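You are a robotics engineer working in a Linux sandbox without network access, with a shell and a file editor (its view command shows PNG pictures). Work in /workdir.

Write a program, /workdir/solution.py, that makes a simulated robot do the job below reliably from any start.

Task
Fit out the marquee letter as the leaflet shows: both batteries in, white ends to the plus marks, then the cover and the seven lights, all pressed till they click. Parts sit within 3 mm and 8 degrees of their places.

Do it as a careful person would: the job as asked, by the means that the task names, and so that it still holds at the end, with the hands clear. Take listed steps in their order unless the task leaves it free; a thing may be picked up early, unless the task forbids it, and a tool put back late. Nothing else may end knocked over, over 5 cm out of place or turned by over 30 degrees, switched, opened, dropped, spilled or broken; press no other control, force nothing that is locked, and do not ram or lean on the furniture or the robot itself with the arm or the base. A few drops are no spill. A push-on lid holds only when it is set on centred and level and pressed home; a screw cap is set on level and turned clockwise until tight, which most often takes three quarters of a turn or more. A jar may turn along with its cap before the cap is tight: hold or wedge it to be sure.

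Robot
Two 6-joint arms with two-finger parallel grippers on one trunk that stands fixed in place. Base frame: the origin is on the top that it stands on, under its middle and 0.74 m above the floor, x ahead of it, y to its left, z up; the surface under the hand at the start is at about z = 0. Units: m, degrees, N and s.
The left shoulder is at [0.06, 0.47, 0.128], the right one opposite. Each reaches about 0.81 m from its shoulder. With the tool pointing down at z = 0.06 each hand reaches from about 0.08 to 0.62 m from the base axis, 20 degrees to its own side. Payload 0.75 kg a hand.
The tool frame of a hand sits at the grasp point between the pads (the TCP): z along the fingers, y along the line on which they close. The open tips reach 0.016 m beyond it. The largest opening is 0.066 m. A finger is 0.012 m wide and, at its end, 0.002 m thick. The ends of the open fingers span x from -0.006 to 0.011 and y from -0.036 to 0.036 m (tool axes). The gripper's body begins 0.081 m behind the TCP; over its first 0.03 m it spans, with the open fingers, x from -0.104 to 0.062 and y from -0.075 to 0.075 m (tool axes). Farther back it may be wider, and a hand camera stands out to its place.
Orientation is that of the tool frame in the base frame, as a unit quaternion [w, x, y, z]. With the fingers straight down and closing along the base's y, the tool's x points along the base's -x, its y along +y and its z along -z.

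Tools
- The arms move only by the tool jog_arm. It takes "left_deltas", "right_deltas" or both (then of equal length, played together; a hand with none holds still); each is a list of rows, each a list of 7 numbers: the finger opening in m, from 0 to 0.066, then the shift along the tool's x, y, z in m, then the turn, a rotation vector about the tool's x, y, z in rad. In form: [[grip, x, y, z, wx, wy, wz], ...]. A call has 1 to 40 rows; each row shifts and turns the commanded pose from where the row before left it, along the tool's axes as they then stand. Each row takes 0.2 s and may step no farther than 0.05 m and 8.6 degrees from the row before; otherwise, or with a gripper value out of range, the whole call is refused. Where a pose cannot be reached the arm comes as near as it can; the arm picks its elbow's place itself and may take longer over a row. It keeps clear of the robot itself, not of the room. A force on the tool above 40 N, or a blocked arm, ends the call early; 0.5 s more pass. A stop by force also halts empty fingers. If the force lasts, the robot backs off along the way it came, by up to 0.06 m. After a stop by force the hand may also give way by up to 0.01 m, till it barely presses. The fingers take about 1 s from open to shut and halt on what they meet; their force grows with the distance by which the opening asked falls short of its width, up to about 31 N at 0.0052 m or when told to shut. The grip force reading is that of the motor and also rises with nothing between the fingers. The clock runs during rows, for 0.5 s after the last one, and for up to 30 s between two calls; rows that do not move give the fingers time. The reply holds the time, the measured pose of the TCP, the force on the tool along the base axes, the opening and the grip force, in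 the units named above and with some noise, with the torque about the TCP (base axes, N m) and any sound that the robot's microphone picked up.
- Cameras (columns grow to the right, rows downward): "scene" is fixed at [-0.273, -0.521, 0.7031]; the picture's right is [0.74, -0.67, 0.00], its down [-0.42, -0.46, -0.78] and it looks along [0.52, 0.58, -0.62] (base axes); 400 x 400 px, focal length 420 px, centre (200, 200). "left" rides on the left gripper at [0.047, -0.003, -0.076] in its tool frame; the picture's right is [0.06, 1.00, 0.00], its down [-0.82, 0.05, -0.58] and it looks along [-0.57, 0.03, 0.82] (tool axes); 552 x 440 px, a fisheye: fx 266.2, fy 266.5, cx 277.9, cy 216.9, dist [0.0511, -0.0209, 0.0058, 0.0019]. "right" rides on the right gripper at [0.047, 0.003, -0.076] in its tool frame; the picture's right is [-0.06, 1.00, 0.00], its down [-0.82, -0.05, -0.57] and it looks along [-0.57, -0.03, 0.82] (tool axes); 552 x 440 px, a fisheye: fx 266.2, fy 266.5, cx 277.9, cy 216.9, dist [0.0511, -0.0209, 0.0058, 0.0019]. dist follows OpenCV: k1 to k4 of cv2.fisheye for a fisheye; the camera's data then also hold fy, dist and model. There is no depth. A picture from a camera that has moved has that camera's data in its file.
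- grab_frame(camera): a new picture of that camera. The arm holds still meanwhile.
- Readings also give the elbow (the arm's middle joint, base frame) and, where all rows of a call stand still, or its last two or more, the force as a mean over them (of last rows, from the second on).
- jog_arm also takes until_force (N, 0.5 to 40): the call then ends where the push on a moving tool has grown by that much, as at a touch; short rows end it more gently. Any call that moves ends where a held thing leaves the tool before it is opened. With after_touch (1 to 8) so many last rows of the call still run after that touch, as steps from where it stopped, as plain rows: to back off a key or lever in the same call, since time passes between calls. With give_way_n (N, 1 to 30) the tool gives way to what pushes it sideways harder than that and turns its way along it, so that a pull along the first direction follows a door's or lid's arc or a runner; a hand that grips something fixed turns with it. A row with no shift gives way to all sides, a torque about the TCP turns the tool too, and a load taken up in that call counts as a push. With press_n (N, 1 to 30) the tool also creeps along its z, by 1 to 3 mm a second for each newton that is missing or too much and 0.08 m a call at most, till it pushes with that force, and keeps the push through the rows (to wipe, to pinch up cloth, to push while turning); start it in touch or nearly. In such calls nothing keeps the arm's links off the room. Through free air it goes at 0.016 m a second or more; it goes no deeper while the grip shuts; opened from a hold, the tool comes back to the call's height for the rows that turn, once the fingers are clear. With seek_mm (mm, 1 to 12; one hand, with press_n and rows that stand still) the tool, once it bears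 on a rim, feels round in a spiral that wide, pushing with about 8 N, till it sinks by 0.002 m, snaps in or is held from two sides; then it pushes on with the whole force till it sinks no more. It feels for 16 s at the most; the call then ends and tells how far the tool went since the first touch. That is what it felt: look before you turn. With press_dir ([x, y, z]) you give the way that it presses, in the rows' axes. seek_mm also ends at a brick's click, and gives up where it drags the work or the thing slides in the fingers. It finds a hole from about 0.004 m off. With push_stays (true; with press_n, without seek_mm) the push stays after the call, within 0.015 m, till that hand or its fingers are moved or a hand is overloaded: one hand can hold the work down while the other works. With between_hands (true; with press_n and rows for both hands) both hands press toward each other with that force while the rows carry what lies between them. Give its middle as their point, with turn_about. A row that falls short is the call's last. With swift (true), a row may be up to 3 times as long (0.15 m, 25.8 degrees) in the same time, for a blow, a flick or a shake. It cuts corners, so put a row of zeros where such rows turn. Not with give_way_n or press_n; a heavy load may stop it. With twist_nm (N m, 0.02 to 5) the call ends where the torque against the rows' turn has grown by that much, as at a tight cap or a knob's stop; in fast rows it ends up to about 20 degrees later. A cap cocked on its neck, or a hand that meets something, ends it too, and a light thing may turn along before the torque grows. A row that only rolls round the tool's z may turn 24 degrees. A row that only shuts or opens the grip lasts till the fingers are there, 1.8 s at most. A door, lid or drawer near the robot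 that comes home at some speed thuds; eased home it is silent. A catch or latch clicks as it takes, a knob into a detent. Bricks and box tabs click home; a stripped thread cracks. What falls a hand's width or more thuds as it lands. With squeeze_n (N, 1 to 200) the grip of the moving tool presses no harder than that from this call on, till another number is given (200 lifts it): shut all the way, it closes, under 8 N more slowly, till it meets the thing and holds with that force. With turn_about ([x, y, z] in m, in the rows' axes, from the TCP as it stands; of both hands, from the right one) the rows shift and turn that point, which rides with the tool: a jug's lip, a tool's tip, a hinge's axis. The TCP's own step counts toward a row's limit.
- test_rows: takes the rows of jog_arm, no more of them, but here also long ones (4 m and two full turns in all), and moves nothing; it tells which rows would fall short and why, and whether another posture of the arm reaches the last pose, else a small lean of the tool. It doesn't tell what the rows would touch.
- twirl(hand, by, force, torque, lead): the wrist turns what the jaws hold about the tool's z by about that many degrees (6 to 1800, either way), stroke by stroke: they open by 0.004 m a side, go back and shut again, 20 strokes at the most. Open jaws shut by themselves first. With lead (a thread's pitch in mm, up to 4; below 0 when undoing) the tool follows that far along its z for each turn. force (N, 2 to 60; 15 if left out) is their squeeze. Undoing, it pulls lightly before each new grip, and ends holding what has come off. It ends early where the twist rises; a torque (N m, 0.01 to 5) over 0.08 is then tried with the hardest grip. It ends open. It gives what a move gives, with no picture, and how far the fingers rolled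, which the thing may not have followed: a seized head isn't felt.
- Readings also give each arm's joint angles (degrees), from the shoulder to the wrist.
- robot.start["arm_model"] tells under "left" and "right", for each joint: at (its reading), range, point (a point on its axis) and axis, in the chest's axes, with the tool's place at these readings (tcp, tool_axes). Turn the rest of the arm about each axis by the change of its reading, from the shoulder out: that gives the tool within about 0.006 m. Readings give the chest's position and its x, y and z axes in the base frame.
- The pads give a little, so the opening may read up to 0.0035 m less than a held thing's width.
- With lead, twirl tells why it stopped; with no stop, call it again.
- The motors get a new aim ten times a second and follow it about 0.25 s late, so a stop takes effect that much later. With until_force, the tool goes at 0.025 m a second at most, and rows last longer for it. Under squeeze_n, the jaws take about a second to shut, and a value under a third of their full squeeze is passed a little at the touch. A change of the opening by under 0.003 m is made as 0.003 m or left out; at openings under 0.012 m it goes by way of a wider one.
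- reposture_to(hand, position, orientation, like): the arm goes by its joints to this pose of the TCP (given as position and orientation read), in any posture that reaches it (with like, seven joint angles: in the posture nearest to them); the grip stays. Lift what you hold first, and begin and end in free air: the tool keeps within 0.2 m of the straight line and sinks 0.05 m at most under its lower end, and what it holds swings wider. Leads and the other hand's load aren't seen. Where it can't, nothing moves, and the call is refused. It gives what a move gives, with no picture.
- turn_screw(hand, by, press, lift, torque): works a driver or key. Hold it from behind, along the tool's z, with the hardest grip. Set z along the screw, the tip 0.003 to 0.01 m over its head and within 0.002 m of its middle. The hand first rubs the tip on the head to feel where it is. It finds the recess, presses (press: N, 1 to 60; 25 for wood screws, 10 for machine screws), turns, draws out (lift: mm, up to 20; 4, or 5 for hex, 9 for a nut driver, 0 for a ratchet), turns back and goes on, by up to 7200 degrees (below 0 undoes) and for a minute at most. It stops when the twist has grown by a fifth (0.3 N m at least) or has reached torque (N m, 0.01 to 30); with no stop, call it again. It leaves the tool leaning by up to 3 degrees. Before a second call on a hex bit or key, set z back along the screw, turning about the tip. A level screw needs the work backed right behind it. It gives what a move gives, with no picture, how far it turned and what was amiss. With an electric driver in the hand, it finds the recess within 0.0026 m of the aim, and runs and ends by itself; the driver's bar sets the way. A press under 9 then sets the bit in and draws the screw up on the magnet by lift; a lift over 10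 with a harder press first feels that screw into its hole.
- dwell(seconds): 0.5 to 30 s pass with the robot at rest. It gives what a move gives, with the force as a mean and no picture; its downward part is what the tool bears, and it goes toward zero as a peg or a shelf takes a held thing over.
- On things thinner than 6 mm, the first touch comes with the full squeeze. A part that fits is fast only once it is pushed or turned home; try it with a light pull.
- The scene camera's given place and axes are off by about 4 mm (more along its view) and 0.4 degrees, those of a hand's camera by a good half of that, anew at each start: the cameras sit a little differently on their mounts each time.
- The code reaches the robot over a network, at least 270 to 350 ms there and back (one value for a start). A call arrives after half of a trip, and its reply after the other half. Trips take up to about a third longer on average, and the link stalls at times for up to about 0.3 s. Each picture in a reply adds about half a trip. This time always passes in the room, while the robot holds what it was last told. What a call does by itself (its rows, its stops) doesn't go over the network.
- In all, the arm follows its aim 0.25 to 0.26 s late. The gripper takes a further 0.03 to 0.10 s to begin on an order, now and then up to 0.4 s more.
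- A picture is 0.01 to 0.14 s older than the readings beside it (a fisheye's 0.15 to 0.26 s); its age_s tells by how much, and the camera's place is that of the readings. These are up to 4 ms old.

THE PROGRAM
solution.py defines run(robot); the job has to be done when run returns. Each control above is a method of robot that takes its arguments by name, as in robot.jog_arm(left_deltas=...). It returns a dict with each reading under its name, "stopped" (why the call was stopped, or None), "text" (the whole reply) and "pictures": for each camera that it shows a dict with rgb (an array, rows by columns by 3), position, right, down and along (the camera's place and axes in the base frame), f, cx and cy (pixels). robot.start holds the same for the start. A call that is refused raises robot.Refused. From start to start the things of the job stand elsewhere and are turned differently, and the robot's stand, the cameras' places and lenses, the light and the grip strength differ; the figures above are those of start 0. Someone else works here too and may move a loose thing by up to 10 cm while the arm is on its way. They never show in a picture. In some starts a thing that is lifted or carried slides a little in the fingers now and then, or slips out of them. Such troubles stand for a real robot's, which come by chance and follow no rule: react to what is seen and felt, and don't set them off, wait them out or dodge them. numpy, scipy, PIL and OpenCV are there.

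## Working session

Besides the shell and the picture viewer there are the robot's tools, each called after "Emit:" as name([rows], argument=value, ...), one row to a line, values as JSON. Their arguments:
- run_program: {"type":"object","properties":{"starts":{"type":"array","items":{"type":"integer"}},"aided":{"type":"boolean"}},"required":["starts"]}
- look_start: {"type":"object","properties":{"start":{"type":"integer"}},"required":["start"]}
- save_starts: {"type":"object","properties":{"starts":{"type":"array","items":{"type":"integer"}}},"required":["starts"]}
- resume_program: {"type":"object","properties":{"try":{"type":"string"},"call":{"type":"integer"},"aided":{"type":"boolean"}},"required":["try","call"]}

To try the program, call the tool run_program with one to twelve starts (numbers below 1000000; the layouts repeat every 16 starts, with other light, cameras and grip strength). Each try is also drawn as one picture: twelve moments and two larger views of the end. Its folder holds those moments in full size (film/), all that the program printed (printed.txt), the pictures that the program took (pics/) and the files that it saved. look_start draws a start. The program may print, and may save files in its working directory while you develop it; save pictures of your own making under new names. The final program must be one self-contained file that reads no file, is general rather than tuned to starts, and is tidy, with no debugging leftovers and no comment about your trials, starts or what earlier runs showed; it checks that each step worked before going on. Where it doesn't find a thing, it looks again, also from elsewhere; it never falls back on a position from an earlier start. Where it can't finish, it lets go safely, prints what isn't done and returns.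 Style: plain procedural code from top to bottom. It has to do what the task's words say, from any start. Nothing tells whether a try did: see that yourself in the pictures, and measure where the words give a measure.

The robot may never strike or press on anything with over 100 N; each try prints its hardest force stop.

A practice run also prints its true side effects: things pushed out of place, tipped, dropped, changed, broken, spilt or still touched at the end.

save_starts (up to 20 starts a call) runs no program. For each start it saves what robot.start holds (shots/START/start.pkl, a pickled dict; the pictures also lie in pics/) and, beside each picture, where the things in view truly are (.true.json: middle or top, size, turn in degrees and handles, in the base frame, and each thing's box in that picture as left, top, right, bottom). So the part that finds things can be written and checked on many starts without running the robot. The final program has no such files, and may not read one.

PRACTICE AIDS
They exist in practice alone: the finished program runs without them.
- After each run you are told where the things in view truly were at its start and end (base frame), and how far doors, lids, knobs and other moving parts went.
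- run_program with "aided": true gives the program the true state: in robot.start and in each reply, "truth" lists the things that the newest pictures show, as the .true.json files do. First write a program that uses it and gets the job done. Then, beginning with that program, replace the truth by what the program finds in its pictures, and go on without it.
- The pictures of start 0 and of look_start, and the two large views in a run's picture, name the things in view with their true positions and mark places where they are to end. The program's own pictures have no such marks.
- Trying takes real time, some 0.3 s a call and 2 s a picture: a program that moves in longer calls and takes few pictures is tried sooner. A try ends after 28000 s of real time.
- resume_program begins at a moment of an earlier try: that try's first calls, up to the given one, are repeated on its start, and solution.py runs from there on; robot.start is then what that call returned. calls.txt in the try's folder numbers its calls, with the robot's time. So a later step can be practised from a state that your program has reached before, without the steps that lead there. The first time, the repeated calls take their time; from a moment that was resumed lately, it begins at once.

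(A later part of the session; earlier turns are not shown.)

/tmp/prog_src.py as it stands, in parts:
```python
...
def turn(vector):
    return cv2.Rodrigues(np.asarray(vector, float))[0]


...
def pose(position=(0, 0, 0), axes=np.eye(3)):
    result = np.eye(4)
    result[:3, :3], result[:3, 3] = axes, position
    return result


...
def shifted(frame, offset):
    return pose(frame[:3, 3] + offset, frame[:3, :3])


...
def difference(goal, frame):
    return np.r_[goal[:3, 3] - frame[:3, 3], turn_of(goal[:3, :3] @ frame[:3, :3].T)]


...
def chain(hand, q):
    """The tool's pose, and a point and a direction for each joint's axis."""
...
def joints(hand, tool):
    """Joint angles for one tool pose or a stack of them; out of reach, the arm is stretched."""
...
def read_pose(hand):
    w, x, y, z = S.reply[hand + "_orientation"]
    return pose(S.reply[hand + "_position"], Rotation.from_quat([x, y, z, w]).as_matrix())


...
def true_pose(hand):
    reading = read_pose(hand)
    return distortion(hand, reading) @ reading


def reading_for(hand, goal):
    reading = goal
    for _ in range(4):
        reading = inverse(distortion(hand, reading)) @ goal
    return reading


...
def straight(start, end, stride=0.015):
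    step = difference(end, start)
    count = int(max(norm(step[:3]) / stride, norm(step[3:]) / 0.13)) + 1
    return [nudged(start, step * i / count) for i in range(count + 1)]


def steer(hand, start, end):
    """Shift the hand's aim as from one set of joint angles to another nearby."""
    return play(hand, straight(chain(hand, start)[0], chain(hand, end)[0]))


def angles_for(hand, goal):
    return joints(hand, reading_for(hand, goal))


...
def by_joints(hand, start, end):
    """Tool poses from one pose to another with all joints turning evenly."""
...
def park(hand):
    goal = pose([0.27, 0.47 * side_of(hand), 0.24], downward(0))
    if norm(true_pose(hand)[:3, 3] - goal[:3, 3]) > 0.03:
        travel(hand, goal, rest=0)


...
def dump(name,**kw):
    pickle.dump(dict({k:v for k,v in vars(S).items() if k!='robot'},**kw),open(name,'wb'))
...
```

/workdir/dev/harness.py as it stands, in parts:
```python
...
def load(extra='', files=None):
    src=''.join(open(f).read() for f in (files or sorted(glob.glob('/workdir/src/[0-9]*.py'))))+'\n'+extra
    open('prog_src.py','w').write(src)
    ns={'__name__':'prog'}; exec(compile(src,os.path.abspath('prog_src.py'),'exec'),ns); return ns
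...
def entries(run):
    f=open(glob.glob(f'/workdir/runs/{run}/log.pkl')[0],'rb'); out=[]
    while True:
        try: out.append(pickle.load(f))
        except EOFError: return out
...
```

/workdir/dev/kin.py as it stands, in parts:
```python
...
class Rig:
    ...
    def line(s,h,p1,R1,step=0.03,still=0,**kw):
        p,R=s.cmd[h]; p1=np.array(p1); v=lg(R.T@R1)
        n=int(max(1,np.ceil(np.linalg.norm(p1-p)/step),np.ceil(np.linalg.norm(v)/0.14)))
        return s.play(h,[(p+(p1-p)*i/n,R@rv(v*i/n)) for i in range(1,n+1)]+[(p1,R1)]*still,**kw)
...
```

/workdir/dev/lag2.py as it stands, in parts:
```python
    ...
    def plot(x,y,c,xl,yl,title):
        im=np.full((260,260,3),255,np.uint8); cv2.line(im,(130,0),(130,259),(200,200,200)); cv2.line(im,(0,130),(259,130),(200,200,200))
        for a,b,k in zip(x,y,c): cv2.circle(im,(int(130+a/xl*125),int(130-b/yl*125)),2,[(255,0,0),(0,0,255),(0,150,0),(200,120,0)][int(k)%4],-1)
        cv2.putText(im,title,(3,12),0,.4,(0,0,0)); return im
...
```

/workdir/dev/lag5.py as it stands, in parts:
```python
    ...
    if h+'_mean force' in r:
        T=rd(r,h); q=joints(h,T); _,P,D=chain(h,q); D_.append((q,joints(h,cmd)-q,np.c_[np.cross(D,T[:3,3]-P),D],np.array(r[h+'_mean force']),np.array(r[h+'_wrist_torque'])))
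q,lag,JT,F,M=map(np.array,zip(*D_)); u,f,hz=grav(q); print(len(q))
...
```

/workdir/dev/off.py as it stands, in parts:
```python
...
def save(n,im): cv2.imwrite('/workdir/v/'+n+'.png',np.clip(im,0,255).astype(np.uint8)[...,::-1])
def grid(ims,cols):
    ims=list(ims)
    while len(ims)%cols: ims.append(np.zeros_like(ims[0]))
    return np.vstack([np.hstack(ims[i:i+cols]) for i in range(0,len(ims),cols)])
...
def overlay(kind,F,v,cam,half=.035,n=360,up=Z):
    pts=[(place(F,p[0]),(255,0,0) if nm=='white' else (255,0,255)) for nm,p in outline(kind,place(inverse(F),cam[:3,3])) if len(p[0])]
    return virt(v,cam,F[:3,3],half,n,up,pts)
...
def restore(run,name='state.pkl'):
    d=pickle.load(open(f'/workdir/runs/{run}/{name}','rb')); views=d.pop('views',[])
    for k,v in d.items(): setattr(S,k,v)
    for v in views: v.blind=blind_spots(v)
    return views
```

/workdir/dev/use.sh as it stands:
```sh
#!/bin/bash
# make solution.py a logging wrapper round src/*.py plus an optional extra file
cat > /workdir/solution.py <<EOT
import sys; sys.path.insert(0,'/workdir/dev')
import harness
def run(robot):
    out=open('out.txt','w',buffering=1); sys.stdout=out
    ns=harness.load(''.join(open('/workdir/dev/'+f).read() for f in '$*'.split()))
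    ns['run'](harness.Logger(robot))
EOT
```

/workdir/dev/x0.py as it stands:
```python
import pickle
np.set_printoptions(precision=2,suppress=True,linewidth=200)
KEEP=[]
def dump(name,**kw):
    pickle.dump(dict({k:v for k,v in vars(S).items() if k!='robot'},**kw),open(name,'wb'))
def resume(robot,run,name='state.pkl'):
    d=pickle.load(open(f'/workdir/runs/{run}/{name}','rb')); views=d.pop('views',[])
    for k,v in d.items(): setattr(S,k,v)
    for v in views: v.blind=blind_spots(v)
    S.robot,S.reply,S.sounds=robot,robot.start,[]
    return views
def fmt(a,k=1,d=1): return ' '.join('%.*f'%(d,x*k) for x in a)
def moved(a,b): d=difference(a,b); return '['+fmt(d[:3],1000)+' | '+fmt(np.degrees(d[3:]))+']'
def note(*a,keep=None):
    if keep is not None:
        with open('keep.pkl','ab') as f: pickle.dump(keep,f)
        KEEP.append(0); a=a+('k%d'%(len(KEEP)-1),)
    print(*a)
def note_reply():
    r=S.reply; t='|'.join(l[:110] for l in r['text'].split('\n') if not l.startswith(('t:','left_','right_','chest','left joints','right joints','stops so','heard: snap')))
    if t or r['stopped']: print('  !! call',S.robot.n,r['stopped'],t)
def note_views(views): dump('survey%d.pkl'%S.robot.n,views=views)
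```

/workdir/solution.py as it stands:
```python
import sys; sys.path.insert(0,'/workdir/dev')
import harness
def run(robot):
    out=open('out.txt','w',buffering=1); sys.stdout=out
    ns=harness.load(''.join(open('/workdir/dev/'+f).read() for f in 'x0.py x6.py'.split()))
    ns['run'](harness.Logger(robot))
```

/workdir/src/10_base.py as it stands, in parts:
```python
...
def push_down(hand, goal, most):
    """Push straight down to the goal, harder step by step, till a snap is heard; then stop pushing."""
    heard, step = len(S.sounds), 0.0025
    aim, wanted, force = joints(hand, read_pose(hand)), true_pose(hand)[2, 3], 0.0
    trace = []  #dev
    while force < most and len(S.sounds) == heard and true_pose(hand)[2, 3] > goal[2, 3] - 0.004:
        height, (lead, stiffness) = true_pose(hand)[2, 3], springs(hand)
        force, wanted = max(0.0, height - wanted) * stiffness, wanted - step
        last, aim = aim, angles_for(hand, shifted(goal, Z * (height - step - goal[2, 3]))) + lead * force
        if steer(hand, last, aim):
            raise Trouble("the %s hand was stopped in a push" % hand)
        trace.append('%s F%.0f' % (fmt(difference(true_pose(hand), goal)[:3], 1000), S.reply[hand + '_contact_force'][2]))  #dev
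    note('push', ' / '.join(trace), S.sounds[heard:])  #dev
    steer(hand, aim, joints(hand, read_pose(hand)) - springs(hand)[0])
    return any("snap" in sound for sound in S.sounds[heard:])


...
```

```bash
cd /workdir; cat runs/015*/out.txt; tail -5 runs/015*/printed.txt
```

```text
===== battery left cost 1.7 direct call 0
refit 0.94 [0.2 -0.3 -0.1 | -1.0 0.4 0.1] k0
approach 0.2 -5.5 4.7 / -3.1 -1.8 -0.1 / -1.1 -0.0 -0.3 / -0.1 -1.0 0.7 / -0.5 -0.1 -0.2 / 0.7 0.1 0.0
grip 12.7
in hand 1.00 0.3 0.4 11.9 moved [-0.8 0.4 -0.6 | 0.0 2.1 0.3] k1
in hand 0.91 0.8 0.1 12.4 moved [0.5 -0.3 0.5 | -0.0 1.8 -0.4] k2
local [0.1 0.0 -0.2 | -0.0 -0.3 0.0]
put -67 32 77 -16 74 27 z -0.26 -0.07 -0.96
approach -1.6 -4.4 4.9 / -3.1 -1.8 3.6 / -3.2 -1.0 0.8 / -4.3 -0.1 -0.7 / -1.0 -0.3 -0.9 / 0.3 -0.4 0.1
push 0.7 -0.2 8.2 F1 / 0.4 -0.3 5.9 F5 / 0.4 -0.3 5.9 F5 / 0.3 -0.3 3.5 F7 / 0.3 -0.1 2.3 F6 / 0.3 -0.2 1.6 F10 ['heard: snap']
again 0.85 [-0.5 -0.1 -0.3 | -2.7 0.0 0.8] k3
seated [-0.1 -0.4 1.1 | -3.6 -15.0 1.4]
===== battery left cost 1.7 direct call 29
refit 0.90 [-0.2 -0.3 -0.6 | 1.6 0.2 0.0] k4
approach 1.3 -0.1 6.0 / -1.0 -1.3 0.7 / -1.5 -1.3 -1.0 / -0.0 -1.3 0.4 / -2.3 -1.1 -0.7 / -0.4 -0.4 -0.1
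grip 12.7
in hand 1.00 1.2 -0.3 12.5 moved [0.0 -0.3 0.1 | 0.0 1.2 0.4] k5
in hand 0.96 1.5 0.5 14.6 moved [0.4 0.9 2.1 | -0.0 2.8 -0.0] k6
local [0.1 -0.7 -0.3 | 0.0 -0.1 0.2]
put -75 28 83 10 63 11 z 0.17 -0.07 -0.98
approach -1.5 -3.3 -6.4 / -4.6 -0.9 1.0 / -3.9 -0.4 5.7 / -3.5 -3.0 6.6 / -0.7 -0.9 2.2 / -0.4 0.7 -1.9
push 0.2 0.7 7.1 F2 / 0.6 0.5 6.4 F4 / 0.5 0.5 5.3 F5 / 0.5 0.4 5.2 F6 / 0.5 0.4 4.8 F7 / 0.4 0.2 2.3 F6 / 0.4 0.2 0.7 F9 ['heard: snap']
again 0.84 [0.4 -0.1 -0.4 | -1.6 -0.0 0.2] k7
seated [0.7 -0.5 -0.1 | -0.8 175.1 -2.0]
===== cover left cost 0.1 direct call 59
refit 0.90 [-0.4 -0.5 1.1 | 0.2 0.3 0.1] k8
approach -1.7 -4.8 9.3 / -0.9 -1.4 0.5 / -0.9 -0.6 -0.5 / -0.5 -0.4 0.2 / 0.0 -0.2 -0.1 / 0.6 1.1 -1.5
grip 11.9
in hand 0.98 3.0 -0.2 17.3 moved [0.2 -0.2 -0.2 | 0.3 0.0 -0.2] k9
in hand 1.00 2.7 0.6 17.8 moved [-0.2 0.8 0.5 | -0.3 0.2 0.0] k10
local [0.4 -0.5 -0.3 | -0.1 -0.1 0.1]
put -73 31 75 0 74 17 z 0.00 -0.01 -1.00
approach -2.3 -2.4 4.5 / -2.6 -4.3 7.5 / -3.6 -1.1 2.2 / -2.7 -1.3 0.5 / -3.0 -0.3 -0.1 / 0.6 1.5 -2.6
approach -0.2 -2.6 7.4 / -2.5 -1.7 8.5 / -2.9 -2.0 11.1 / -3.2 -1.2 0.8 / -2.6 -0.2 -1.4 / -0.6 0.1 -1.7
push 0.9 -0.5 8.3 F2 / 1.1 -0.8 7.8 F2 / 1.3 -0.1 4.7 F2 / 0.9 -0.0 3.7 F4 / 0.8 -0.2 0.8 F5 / 0.9 -0.4 0.7 F10 / 0.9 -0.5 0.7 F8 / 0.9 -0.7 0.6 F13 / 0.9 -0.7 0.6 F14 / 0.9 -0.6 0.6 F14 / 0.8 -0.2 -0.1 F16 ['heard: snap']
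again 0.70 [0.0 0.5 -0.1 | -0.2 0.5 0.1] k11
seated [1.1 0.0 -0.5 | -1.1 -0.2 -180.0]
===== blue right cost 1.2 direct call 100
refit 0.93 [-0.4 0.1 -0.5 | 0.0 0.4 -0.1] k12
approach -1.7 -0.6 -1.9 / -0.2 0.3 -0.2 / 0.5 1.9 3.2 / 0.1 0.1 -1.9 / -0.0 -1.2 0.2 / -0.5 0.4 -0.2
grip 18.9
in hand 0.83 1.6 0.2 11.1 moved [-0.5 0.2 1.0 | -0.3 -0.2 0.2] k13
in hand 0.52 0.2 0.6 12.3 moved [-1.4 0.4 1.2 | -0.4 21.4 0.5] k14
local [0.3 -0.0 0.2 | 0.0 0.0 0.1]
put None
in hand 0.29 2.1 0.7 12.3 moved [1.9 0.1 -0.0 | -0.2 1.7 0.3] k15
local [0.1 0.1 -0.0 | 0.0 0.1 0.0]
put 71 22 116 -120 33 138 z 0.69 0.57 -0.45
in hand 0.34 2.6 0.4 11.6 moved [2.4 -0.2 -0.7 | 0.5 3.1 -1.1] k16
local [0.3 -0.1 -0.3 | 0.0 0.1 -0.0]
put 71 22 116 -120 33 139 z 0.69 0.57 -0.45
rest 312 1.6317481719298144
approach 0.1 4.1 5.4 / 0.1 2.9 5.1 / -1.3 0.5 0.8 / -0.8 1.0 1.1 / 1.0 0.0 1.2 / 2.1 -1.5 -0.1
again 1.00 [-2.0 0.4 -0.2 | 3.2 2.4 1.9] k17
===== blue right cost 2.1 direct call 128
refit 0.97 [-0.2 0.1 -0.2 | -0.6 -0.3 0.3] k18
approach 2.6 -1.1 2.3 / 0.4 0.5 -0.3 / 0.9 -0.7 0.7 / -0.7 0.3 -0.6 / -0.5 -0.1 0.4 / 0.5 0.3 0.3
grip 18.9
in hand 0.86 0.9 -0.3 11.0 moved [-0.5 -0.3 0.7 | -0.3 1.9 0.4] k19
in hand 0.32 0.2 1.0 10.8 moved [-0.7 1.3 -0.2 | -0.9 1.7 1.2] k20
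local [0.1 -0.4 -0.1 | -0.0 0.0 0.1]
put 49 22 106 75 32 -102 z -0.00 0.78 -0.63
in hand 0.38 1.0 1.0 9.5 moved [0.1 1.3 -1.5 | -0.4 6.1 0.6] k21
local [0.2 -0.5 0.2 | -0.0 0.0 0.1]
put 49 22 106 75 32 -102 z -0.00 0.78 -0.63
in hand 0.36 1.4 1.1 9.6 moved [0.5 1.4 -1.4 | 0.1 5.7 -0.2] k22
local [0.2 -0.1 0.1 | -0.1 0.0 0.0]
put 49 22 106 75 32 -102 z -0.00 0.78 -0.63
rest 312 1.6703771879874774
approach -1.5 1.6 3.6 / 1.2 1.6 4.3 / -2.2 1.5 -0.6 / -0.2 1.4 1.1 / 0.2 0.8 -0.2 / -0.8 -0.4 -0.6
again 0.97 [0.2 -0.4 -0.2 | 2.9 1.7 -0.1] k23
===== blue right cost 1.8 direct call 155
refit 0.97 [-0.1 0.1 -0.0 | -0.2 -0.1 -0.2] k24
approach 6.6 -0.8 5.0 / -0.2 -0.6 0.2 / -1.2 0.2 -0.5 / 0.2 0.1 0.7 / 0.4 0.3 0.1 / -0.1 0.5 -0.6
grip 18.9
in hand 0.83 0.8 -0.4 10.2 moved [-0.6 -0.4 1.0 | -0.1 1.4 0.2] k25
in hand 0.46 0.6 1.1 8.9 moved [-0.2 1.5 -1.4 | -0.5 6.1 0.7] k26
local [0.0 -0.3 0.2 | -0.0 -0.0 0.0]
put 52 21 113 107 24 -126 z 0.15 0.82 -0.55
approach 7.0 1.2 -0.1 / 3.4 -1.8 0.6 / 2.3 0.1 4.8 / 1.5 -1.4 0.9 / -2.3 -0.9 -3.0 / -0.2 0.2 0.1
push 0.8 -0.1 11.9 F1 / 1.3 0.2 10.6 F2 / 1.7 0.9 9.9 F4 / 1.3 0.5 9.3 F6 / 1.2 0.8 9.4 F6 / 1.1 0.7 9.2 F9 / 0.9 0.7 9.1 F9 / 1.1 0.9 9.2 F11 / 1.2 0.9 9.1 F12 / 1.1 0.7 9.1 F12 / 0.9 0.2 9.0 F13 / 0.5 0.0 8.8 F16 / 0.5 0.1 8.9 F17 / 0.5 -0.2 8.7 F19 / 0.7 0.2 8.7 F20 / 0.5 -0.0 8.7 F22 / 0.6 0.1 8.6 F23 / 0.5 0.0 8.5 F25 / 0.0 -0.4 7.9 F24 / 0.0 -0.8 7.2 F27 / -0.3 -1.3 6.6 F26 / -0.2 -1.3 6.4 F29 / -0.8 -1.9 5.2 F28 / -1.6 -3.3 1.0 F27 []
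in hand 0.32 -1.6 1.0 6.9 moved [-2.3 -0.1 -1.9 | 0.6 -11.5 -0.7] k27
in hand 0.32 -1.6 0.5 7.1 moved [-2.3 -0.6 -1.8 | 0.9 0.8 -1.4] k28
local [0.1 1.0 0.1 | -0.0 0.1 0.0]
put 70 22 112 -103 26 121 z 0.64 0.53 -0.55
in hand 0.40 -1.5 0.7 7.2 moved [-2.2 -0.4 -1.7 | 0.4 0.3 -0.7] k29
local [0.2 0.9 -0.1 | 0.0 -0.0 -0.1]
put 70 22 112 -104 26 121 z 0.64 0.53 -0.55
approach -0.5 -1.9 -2.2 / 2.3 -0.7 -0.3 / 3.2 -0.2 0.8 / 3.6 -1.3 1.1 / 1.5 -0.4 0.3 / -0.1 0.5 -0.4
push -0.2 -0.4 10.3 F2 / -0.3 -0.5 6.5 F2 / -1.6 -0.4 5.6 F5 / -1.6 -0.0 5.6 F6 / -1.7 -0.1 5.5 F7 / -2.2 -0.6 4.3 F9 / -1.8 -0.4 4.4 F10 / -1.8 -0.4 4.1 F11 / -1.5 -0.3 2.4 F8 / -1.5 -0.2 2.2 F12 / -1.2 0.1 1.9 F15 / -1.4 -0.1 1.6 F12 / -1.3 -0.1 -1.5 F9 ['heard: snap']
again 0.55 [1.3 -1.1 2.9 | 0.8 2.2 -0.4] k30
seated [0.1 -0.6 1.2 | 1.4 2.2 39.9]
===== green right cost 1.0 direct call 228
refit 0.95 [-0.3 -0.8 -0.8 | 0.2 -0.7 0.0] k31
approach -2.4 2.4 3.8 / -0.3 1.7 1.7 / -0.3 0.7 0.2 / 0.5 -0.2 -0.5 / 0.3 -0.5 0.3 / -0.3 0.6 -0.6
grip 18.9
in hand 0.79 1.6 -0.1 10.2 moved [-0.4 -0.1 0.5 | -0.0 -0.7 0.0] k32
in hand 0.39 1.9 0.4 10.5 moved [0.3 0.6 0.3 | -0.6 1.5 0.4] k33
local [0.3 0.1 0.1 | -0.1 -0.0 -0.0]
put 62 29 86 9 32 -15 z 0.20 0.53 -0.83
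in hand 0.41 1.5 0.5 10.3 moved [-0.1 0.6 0.0 | -0.7 2.7 0.5] k34
local [0.3 0.3 0.1 | -0.0 -0.0 -0.1]
put 59 29 87 23 31 -38 z 0.12 0.59 -0.80
approach 2.6 -0.3 0.7 / 1.9 -1.7 -1.4 / 2.5 -1.3 -0.5 / 2.9 -1.2 0.6 / 1.7 -1.1 -0.6 / -0.4 -0.0 0.3
push -0.9 0.9 12.7 F2 / -1.0 0.3 10.2 F2 / -0.5 0.5 9.2 F3 / -0.7 -0.1 8.2 F6 / -0.7 -0.3 7.8 F5 / -0.6 -0.1 7.7 F6 / -0.5 0.0 6.5 F6 / -0.7 -0.2 5.8 F8 / -0.8 -0.1 5.4 F9 / -0.6 -0.1 5.3 F10 / -0.6 0.0 4.9 F12 / -0.6 -0.1 4.8 F11 / -0.4 -0.3 1.3 F10 ['heard: snap']
again 0.59 [-1.7 0.6 -0.9 | 1.3 -4.5 -0.0] k35
seated [-1.9 1.1 0.6 | -2.6 -4.7 90.6]
===== green right cost 1.4 direct call 266
refit 0.93 [-0.4 -0.3 -0.6 | 0.9 -0.4 0.1] k36
approach 2.0 -0.9 2.9 / -4.2 -0.4 -1.8 / -1.1 -0.0 -0.2 / 0.1 -0.4 0.1 / 1.0 -0.5 1.0 / -0.5 0.3 -1.0
grip 18.9
in hand 0.80 2.6 -0.4 10.5 moved [0.4 -0.4 1.2 | -0.6 0.8 0.3] k37
in hand 0.74 2.6 0.1 10.0 moved [0.0 0.5 -0.5 | -0.2 1.0 0.1] k38
local [-0.4 0.6 -0.1 | 0.0 -0.1 0.0]
put 60 15 106 -11 30 18 z 0.33 0.37 -0.87
approach 6.1 1.3 5.9 / 1.4 -1.1 -0.9 / 1.0 -0.7 0.2 / 1.0 -0.2 0.6 / 0.3 -0.2 -0.5 / 0.8 0.5 0.4
push -0.0 0.3 12.8 F3 / -0.3 -0.1 9.7 F1 / -0.2 -0.1 8.7 F4 / -0.1 -0.3 7.6 F3 / 0.2 -0.2 6.7 F7 / -0.0 -0.2 5.8 F8 / -0.0 -0.1 5.3 F9 / 0.1 -0.1 4.8 F10 / 0.1 -0.1 4.4 F12 / -0.0 -0.1 4.3 F11 / -0.4 -0.2 0.5 F8 ['heard: snap']
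again 0.62 [-0.5 -0.5 0.2 | 1.1 1.7 -0.1] k39
seated [-1.2 -0.2 0.6 | 2.7 -0.1 119.7]
===== yellow right cost 0.4 direct call 300
refit 0.83 [0.1 -0.0 -0.7 | 0.0 0.1 -0.0] k40
approach -2.0 2.2 4.4 / 0.8 0.4 0.7 / -0.5 0.2 -1.6 / 0.2 -0.1 0.2 / 0.2 0.5 0.5 / 0.4 -0.3 0.3
grip 19.2
in hand 0.69 2.0 -0.3 9.1 moved [-0.0 -0.3 -0.9 | -0.2 1.2 0.1] k41
in hand 0.40 2.0 0.4 9.4 moved [-0.0 0.7 0.4 | -0.2 2.5 0.1] k42
no sighting
put 58 34 78 3 32 -4 z 0.29 0.51 -0.81
approach 4.4 -2.8 1.5 / 6.7 -3.0 0.5 / 2.6 -1.8 1.0 / 0.4 -0.0 -0.0 / 0.9 -1.3 -1.3 / -0.8 -0.9 -3.3
approach 2.7 0.8 5.6 / 3.3 -0.7 6.3 / 1.7 -2.7 5.9 / 2.6 -0.6 3.7 / 2.6 -0.3 2.0 / 1.3 -0.3 -1.2
approach 2.6 2.5 7.9 / 3.6 -2.7 3.9 / 3.5 -2.7 8.3 / 2.4 -1.0 1.9 / 1.6 -0.1 0.6 / 0.5 0.3 0.7
push -0.6 0.3 12.7 F2 / -0.6 -0.3 10.4 F2 / -0.5 0.0 10.1 F5 / -0.8 0.0 9.8 F3 / -0.7 0.0 8.9 F4 / -0.7 0.0 8.2 F5 / -0.6 0.1 7.8 F5 / -0.8 0.1 6.7 F6 / -0.8 0.1 6.3 F7 / -0.8 0.1 5.9 F10 / -0.6 0.1 5.5 F10 / -0.9 -0.1 5.4 F9 / -1.0 -0.1 5.0 F12 / -1.0 -0.1 4.9 F11 / -1.5 -1.0 1.3 F10 ['heard: snap']
again 0.74 [-0.1 0.9 -0.2 | 3.5 -2.7 0.0] k43
seated [-1.6 0.0 1.2 | 0.5 -4.5 80.2]
===== yellow right cost 1.5 direct call 352
refit 0.93 [-0.5 -0.3 -0.3 | 0.2 0.2 0.1] k44
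approach 1.5 0.9 1.8 / -0.2 -0.3 -0.0 / -0.3 1.2 -0.3 / 0.0 0.1 -0.5 / 0.8 -0.4 0.4 / -0.2 -0.0 0.9
grip 18.9
in hand 0.86 0.5 -0.4 11.9 moved [-0.2 -0.4 1.2 | 0.3 1.4 -0.3] k45
in hand 0.55 2.0 0.4 11.3 moved [1.4 0.7 -0.5 | 0.2 -20.6 -0.1] k46
local [-1.1 0.5 -0.2 | -0.2 -0.1 0.2]
put None
in hand 0.69 1.2 0.7 11.5 moved [-0.8 0.3 0.2 | -0.5 17.7 0.4] k47
local [-0.7 0.5 0.1 | -0.3 -0.1 0.2]
put 68 23 99 4 18 -5 z 0.22 0.61 -0.76
approach 5.1 1.6 -9.0 / 3.9 -2.6 0.8 / 4.9 -0.8 7.1 / 2.2 0.0 5.4 / -0.6 -0.5 0.1 / -1.8 -1.2 -2.9
approach 0.6 2.5 6.7 / 2.2 0.3 8.5 / 2.2 0.4 5.4 / 1.0 -1.3 -0.2 / 0.9 -1.5 -2.7 / 1.7 -1.8 -1.8
approach 4.1 0.6 8.7 / 2.6 0.6 10.0 / 2.3 -0.2 1.9 / 3.0 -1.0 -0.9 / 2.0 -0.4 -0.5 / -0.7 -0.1 -1.5
push 0.4 1.2 11.8 F2 / -0.1 0.1 9.5 F4 / -0.0 0.1 9.4 F5 / -0.2 0.3 9.1 F6 / -0.2 0.2 8.2 F5 / -0.1 0.3 7.8 F9 / -0.2 0.1 6.5 F6 / -0.2 0.1 6.4 F8 / -0.2 0.1 5.9 F9 / -0.2 0.1 5.7 F11 / 0.0 0.1 5.1 F11 / 0.0 -0.0 1.4 F9 ['heard: snap']
again 0.66 [0.0 0.3 -0.4 | 0.7 0.3 0.0] k48
seated [-0.3 0.9 1.0 | -0.2 0.5 -150.0]
===== yellow right cost 1.7 direct call 403
refit 0.97 [-0.1 0.1 -0.6 | -1.2 0.2 0.2] k49
approach 0.0 2.0 3.8 / -0.9 0.8 1.7 / -1.3 1.0 1.3 / 0.8 0.1 0.0 / 1.4 0.6 0.5 / -0.0 -0.1 0.3
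grip 19.2
in hand 0.62 1.0 0.4 11.3 moved [-0.2 0.4 1.2 | -0.1 1.2 0.1] k50
in hand 0.44 0.1 0.2 11.0 moved [-0.9 -0.2 -0.3 | -0.2 -11.2 0.2] k51
local [-0.4 0.5 -0.0 | -0.0 0.2 0.0]
put 55 23 92 -10 41 21 z 0.33 0.27 -0.91
approach -2.8 2.3 1.1 / -0.5 2.9 1.7 / -1.0 2.4 3.2 / -1.1 -0.5 -1.5 / 0.8 -0.4 1.2 / 1.1 -0.4 0.6
approach 1.1 1.7 6.0 / -1.6 3.0 6.3 / -1.7 2.2 7.0 / -3.6 2.0 -1.6 / -1.2 0.3 0.1 / 0.0 -0.6 -0.5
push 0.6 0.2 11.3 F2 / 0.5 0.5 9.5 F2 / 1.4 1.5 9.0 F3 / 1.9 1.2 8.5 F4 / 2.4 1.8 8.3 F5 / 2.2 1.4 7.7 F5 / 2.2 1.4 7.5 F6 / 2.3 1.6 7.0 F8 / 2.2 1.7 6.4 F9 / 2.2 1.6 5.3 F10 / 1.8 1.1 4.5 F11 / 1.8 1.0 4.3 F11 / 1.7 0.9 4.0 F13 / 0.8 0.3 -0.1 F13 ['heard: snap']
again 0.75 [-0.1 -0.1 -0.3 | 1.7 -0.2 -0.0] k52
seated [0.7 0.9 -0.3 | 1.2 1.0 -60.6]
===== yellow right cost 2.2 direct call 447
refit 0.98 [-0.0 -0.3 -0.3 | 0.2 1.7 -0.0] k53
approach 1.7 2.5 4.4 / 1.1 -0.3 1.5 / 1.1 0.2 0.3 / 1.0 0.1 -0.3 / -0.7 0.3 0.3 / -0.6 0.4 0.4
grip 18.9
in hand 0.95 0.2 -0.2 10.5 moved [-0.6 -0.2 0.4 | -0.3 2.0 0.5] k54
in hand 0.51 -0.6 0.4 9.6 moved [-0.8 0.6 -0.9 | 0.0 1.5 -0.0] k55
local [-0.0 0.3 -0.0 | 0.1 0.1 -0.3]
put 78 13 129 -113 35 139 z 0.66 0.55 -0.51
approach 1.2 0.2 8.9 / 1.3 0.4 1.3 / 2.1 -0.7 -1.3 / 1.7 -1.2 -0.5 / 1.3 -0.3 0.6 / 1.1 -0.9 -0.1
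approach 2.6 1.5 10.5 / 3.0 1.9 3.1 / 3.1 -2.4 -0.1 / 1.8 -1.2 -0.0 / -0.6 -0.7 -1.2 / -1.9 1.2 -0.7
approach 2.8 -0.2 9.0 / 4.4 0.8 1.9 / 3.2 0.0 2.4 / 1.6 0.4 0.4 / -0.4 -0.6 -0.8 / -0.5 -1.7 -1.5
push -0.4 1.0 38.8 F-1 / -2.4 2.3 37.5 F-2 / -2.3 2.8 38.2 F0 / -3.1 2.1 36.8 F-0 / -3.2 2.9 37.1 F0 / -3.8 1.9 36.0 F2 / -3.9 1.0 33.5 F1 / -4.4 1.6 31.6 F3 / -4.4 1.5 28.7 F3 / -4.4 1.8 26.9 F2 / -4.9 1.9 24.5 F2 / -5.0 2.2 20.7 F2 / -5.3 3.0 18.5 F1 / -4.8 2.5 16.0 F2 / -5.1 2.8 13.8 F2 / -4.8 2.4 11.1 F2 / -3.9 3.2 10.4 F4 / -3.7 3.4 10.3 F6 / -3.8 3.5 10.2 F6 / -4.0 3.5 10.1 F9 / -3.8 3.1 10.0 F10 / -3.8 2.9 10.0 F12 / -3.8 3.1 10.0 F13 / -4.0 3.2 10.0 F16 / -4.1 3.5 10.2 F17 / -4.3 3.5 10.2 F18 / -4.4 3.5 10.2 F20 / -4.5 3.6 10.2 F20 / -4.8 3.3 10.1 F22 / -4.9 3.5 10.1 F23 / -5.1 3.5 10.0 F24 []
in hand 0.49 -0.8 0.4 9.5 moved [-0.2 -0.0 -0.0 | 0.4 3.3 -0.9] k56
in hand 0.43 -0.4 0.5 9.3 moved [0.4 0.1 -0.3 | -0.5 -3.1 0.9] k57
local [0.1 0.4 -0.2 | 0.1 0.1 -0.3]
put 78 13 129 -114 35 139 z 0.66 0.55 -0.51
approach -0.9 -3.9 -2.9 / 1.6 -1.3 -0.9 / 2.5 1.1 1.7 / 2.9 0.8 2.9 / 1.6 0.2 0.2 / 0.5 -0.9 -0.4
approach 1.2 1.2 9.4 / 1.3 2.3 2.2 / 2.8 -0.3 1.0 / 2.6 -1.7 0.3 / 1.7 0.0 0.3 / -0.6 -0.8 -0.8
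approach 1.2 0.0 7.5 / 2.7 1.0 1.1 / 3.8 0.5 3.9 / 1.9 -0.4 -0.1 / 0.0 0.1 0.3 / -0.2 0.0 -0.1
push 0.8 -0.3 11.6 F2 / 0.7 -0.0 10.3 F3 / 0.4 -0.0 9.9 F4 / 0.2 0.6 10.0 F7 / -0.1 0.6 9.8 F8 / -0.8 0.2 9.0 F9 / -1.9 -0.7 6.0 F8 / -1.7 -0.5 5.4 F12 / -1.6 -0.4 4.9 F13 / -1.1 -0.4 1.3 F8 ['heard: snap']
again 0.67 [1.1 -1.0 0.1 | -0.2 1.8 -0.0] k58
seated [-0.3 -1.3 1.2 | -2.8 -0.2 -160.0]
```

```bash
cd /workdir; cat >> dev/off.py <<'EOF'
def kept(run):
    f=open(f'/workdir/runs/{run}/keep.pkl','rb'); out=[]
    while True:
        try: out.append(pickle.load(f))
        except EOFError: return out
def sheet(run,ids,name='a',half=.03,n=300,cols=4):
    K=kept(run); ims=[]
    for i in ids:
        v,cam,kind,F=K[i]; im=overlay(kind,F,v,cam,.05 if kind=='cover' else half,n,up=-cam[:3,1]); cv2.putText(im,'k%d'%i,(3,14),0,.5,(255,255,0),1); ims.append(im)
    save(name,grid(ims,cols))
EOF
python3 - <<'EOF'
import sys; sys.path.insert(0,'/workdir/dev')
from off import *
restore('015_start1'); sheet('015_start1',[13,14,20,26,33,38,41,42,46,50,51,55])
EOF
```

```text
(no output)
```

View /workdir/v/a.png

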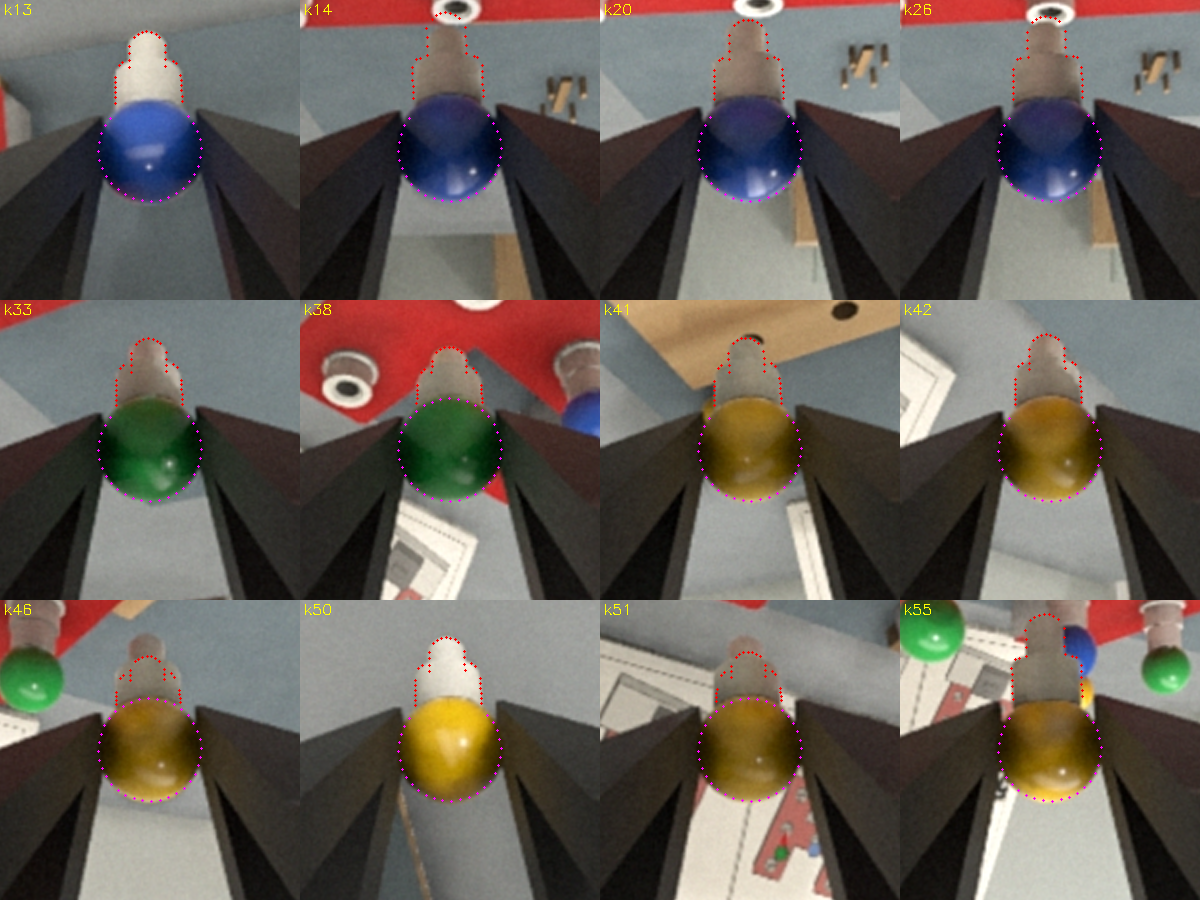

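```bash
cd /workdir; cat > dev/x7.py <<'EOF'
SL={h:np.zeros(6) for h in HANDS}; PL=rad([0.8,1.4,0.8,0.5,0.3,0.5])
_play=play
def play(hand,readings,rest=2,**o):
    if len(readings)>1:
        for d in np.diff(joints(hand,np.array(readings)),axis=0): SL[hand]=np.clip(SL[hand]+d,-PL/2,PL/2)
    return _play(hand,readings,rest,**o)
def var(hand,goal,away,shares,lead,runup=0,every=False,rest=2):
    way=angles_for(hand,goal)-angles_for(hand,shifted(goal,away)); ru=np.copysign(np.maximum(runup*JOINT_PLAY-abs(way),0),way)
    for i,share in enumerate(shares):
        now=joints(hand,read_pose(hand)); aim=angles_for(hand,shifted(goal,away*share))-ru*share
        if i==0 or every:
            need=angles_for(hand,goal)-now
            aim=aim+lead*np.clip(abs(need)/rad(0.15),0,1)*(np.sign(need)*PL/2-SL[hand])
        play(hand,straight(chain(hand,now)[0],chain(hand,aim)[0],0.015 if rest==2 else 0.003),rest=2)
def run(robot):
    resume(robot,'010_start1'); NS=globals(); NS['note']=lambda *a,**k:None; rng=np.random.default_rng(0)
    Q=[('left',(-67,32,77,-16,74,27)),('left',(-75,28,83,10,63,11)),('left',(-73,31,75,0,74,17)),('right',(52,21,113,107,24,-126)),('right',(59,29,87,23,31,-38)),('right',(60,15,106,-11,30,18)),
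       ('right',(58,34,78,3,32,-4)),('right',(68,23,99,4,18,-5)),('right',(55,23,92,-10,41,21)),('right',(78,13,129,-113,35,139))]
    sh=(0.75,0.5,0.3,0.16,0.07,0)
    V={'A':dict(shares=sh,lead=0,runup=1.2),'B':dict(shares=sh,lead=0),'C':dict(shares=sh,lead=0.8),'D':dict(shares=sh,lead=0.6,every=True),'E':dict(shares=sh,lead=0.8,rest=3),'F':dict(shares=(0.6,0.3,0.1,0,0,0),lead=0.8)}
    R={k:[] for k in V}
    for hand,q in Q:
        park(HANDS[hand=='left']); goal=shifted(chain(hand,rad(q))[0],Z*0.045)
        for rep in range(2):
            off=np.r_[rng.normal(0,.05,2),abs(rng.normal(0,.015))-.01]
            for k,o in V.items():
                for g in (shifted(goal,Z*0.025+off),shifted(goal,Z*0.025)): play(hand,[read_pose(hand)]+[reading_for(hand,f) for f in by_joints(hand,true_pose(hand),g)],rest=3)
                var(hand,goal,Z*0.022,**o); e=difference(true_pose(hand),goal)[:3]
                steer(hand,joints(hand,read_pose(hand)),angles_for(hand,shifted(goal,-Z*0.0025))); e2=difference(true_pose(hand),shifted(goal,-Z*0.0025))[:3]
                R[k].append([norm(e[:2]),abs(e[2]),norm(e2[:2])])
    for k,r in R.items(): r=np.array(r)*1000; print(k,'rms',np.sqrt((r**2).mean(0)),'max',r.max(0))
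EOF
dev/use.sh x0.py x7.py
```

```text
(no output)
```

Emit:
resume_program(try="010_start1", call=61)

```text
start 1: the program ran to its end; ended at 1865 s after 1081 calls; force stops 0; side effects: none; picture: runs/016_start1/film.png
truly, at the start (base frame, m): purple battery middle [0.288, 0.248, 0.018], turned 97.0 degrees; purple battery middle [0.287, 0.13, 0.018], turned -113.0 degrees; battery cover middle [0.358, 0.214, 0.021], turned 39.0 degrees; yellow globe light middle [0.315, -0.26, 0.02], turned 83.0 degrees; yellow globe light middle [0.319, -0.169, 0.02], turned -136.0 degrees; yellow globe light middle [0.235, -0.218, 0.032], turned -90.0 degrees; yellow globe light middle [0.132, -0.29, 0.009], turned 171.0 degrees; green globe light middle [0.367, -0.273, 0.02], turned 116.0 degrees; green globe light middle [0.182, -0.174, 0.02], turned 71.0 degrees; blue globe light middle [0.38, -0.124, 0.02], turned 46.0 degrees; red marquee letter middle [0.292, 0.0, 0.034], turned -90.0 degrees; marquee work board middle [0.293, 0.0, 0.012], turned -90.0 degrees; marquee leaflet middle [0.575, -0.084, 0.133], turned -93.0 degrees
truly, at the end (base frame, m): purple battery middle [0.288, 0.248, 0.018], turned 97.0 degrees; purple battery middle [0.287, 0.13, 0.018], turned -113.0 degrees; battery cover middle [0.358, 0.214, 0.021], turned 39.0 degrees; yellow globe light middle [0.315, -0.26, 0.02], turned 83.0 degrees; yellow globe light middle [0.319, -0.169, 0.02], turned -136.0 degrees; yellow globe light middle [0.235, -0.218, 0.032], turned -90.0 degrees; yellow globe light middle [0.132, -0.29, 0.009], turned 171.0 degrees; green globe light middle [0.367, -0.273, 0.02], turned 116.0 degrees; green globe light middle [0.182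, -0.174, 0.02], turned 71.0 degrees; blue globe light middle [0.38, -0.124, 0.02], turned 46.0 degrees; red marquee letter middle [0.292, 0.0, 0.034], turned -90.0 degrees; marquee work board middle [0.293, 0.0, 0.012], turned -90.0 degrees; marquee leaflet middle [0.575, -0.084, 0.133], turned -93.0 degrees
```

```bash
cd /workdir; cat runs/016*/out.txt | tail -12; tail -3 runs/016*/printed.txt
```

```text
A rms [1.23 1.04 1.38] max [2.88 2.88 3.03]
B rms [1.05 1.38 1.41] max [2.08 3.37 2.69]
C rms [1.24 2.13 1.32] max [2.41 5.25 2.17]
D rms [0.98 1.01 1.19] max [1.91 2.09 2.48]
E rms [1.4  1.39 1.37] max [2.47 3.81 2.7 ]
F rms [1.29 1.97 1.22] max [3.22 4.14 2.49]
```

```bash
cd /workdir; cat > dev/lag8.py <<'EOF'
import sys; sys.path.insert(0,'/workdir/dev')
from off import *
import matplotlib; matplotlib.use('Agg'); import matplotlib.pyplot as plt
restore('010_start1'); E=harness.entries('016_start1'); D={}
for hand in HANDS:
    S.reply=E[0][2]; C=read_pose(hand); L=[]
    for n,(name,kw,r) in enumerate(E[1:],1):
        if name!='jog_arm' or hand+'_deltas' not in kw: continue
        for row in kw[hand+'_deltas']: C=C@pose(row[1:4],turn(row[4:]))
        S.reply=r; L.append(np.r_[np.degrees(joints(hand,C)),np.degrees(joints(hand,read_pose(hand))),r[hand+'_contact_force'],r[hand+'_wrist_torque'],r['t']])
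    D[hand]=np.array(L)
pickle.dump(D,open('/tmp/D.pkl','wb'))
d=D['left'][3:100]; fig,ax=plt.subplots(5,1,figsize=(13,11))
for j in range(5):
    lag=d[:,j]-d[:,6+j]; dq=np.r_[0,np.diff(d[:,6+j])]
    ax[j].plot(lag,'k-',lw=.5); ax[j].scatter(range(len(d)),lag,c=np.clip(dq,-.4,.4),cmap='coolwarm',s=60,edgecolors='k',vmin=-.4,vmax=.4); ax[j].grid(); ax[j].set_xticks(range(0,100,9))
plt.tight_layout(); plt.savefig('/workdir/v/a.png',dpi=85)
EOF
python3 dev/lag8.py
```

```text
Traceback (most recent call last):
  File "/workdir/dev/lag8.py", line 3, in <module>
    import matplotlib; matplotlib.use('Agg'); import matplotlib.pyplot as plt
    ^^^^^^^^^^^^^^^^^
ModuleNotFoundError: No module named 'matplotlib'
```

```bash
cd /workdir; python3 - <<'EOF'
s=open('dev/lag8.py').read()
s=s.replace("import matplotlib; matplotlib.use('Agg'); import matplotlib.pyplot as plt\n","")
s=s[:s.index("d=D['left'][3:100]")]
s+='''d=D['left'][3:110]; im=np.full((1000,1100,3),255,np.uint8)
for j in range(5):
    lag=d[:,j]-d[:,6+j]; lag-=np.median(lag); dq=np.r_[0,np.diff(d[:,6+j])]; y0=100+200*j
    for v in (-1,-.5,0,.5,1): cv2.line(im,(0,int(y0-v*90)),(1100,int(y0-v*90)),(200,200,200),1)
    P=[(10+10*i,int(y0-l*90)) for i,l in enumerate(lag)]; cv2.polylines(im,[np.array(P)],False,(0,0,0),1)
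    for p,v in zip(P,dq): cv2.circle(im,p,5 if abs(v)>1 else 3,(255,0,0) if v>.12 else (0,0,255) if v<-.12 else (0,170,0),-1)
save('a',im)
'''
open('dev/lag8.py','w').write(s)
EOF
python3 dev/lag8.py
```

```text
(no output)
```

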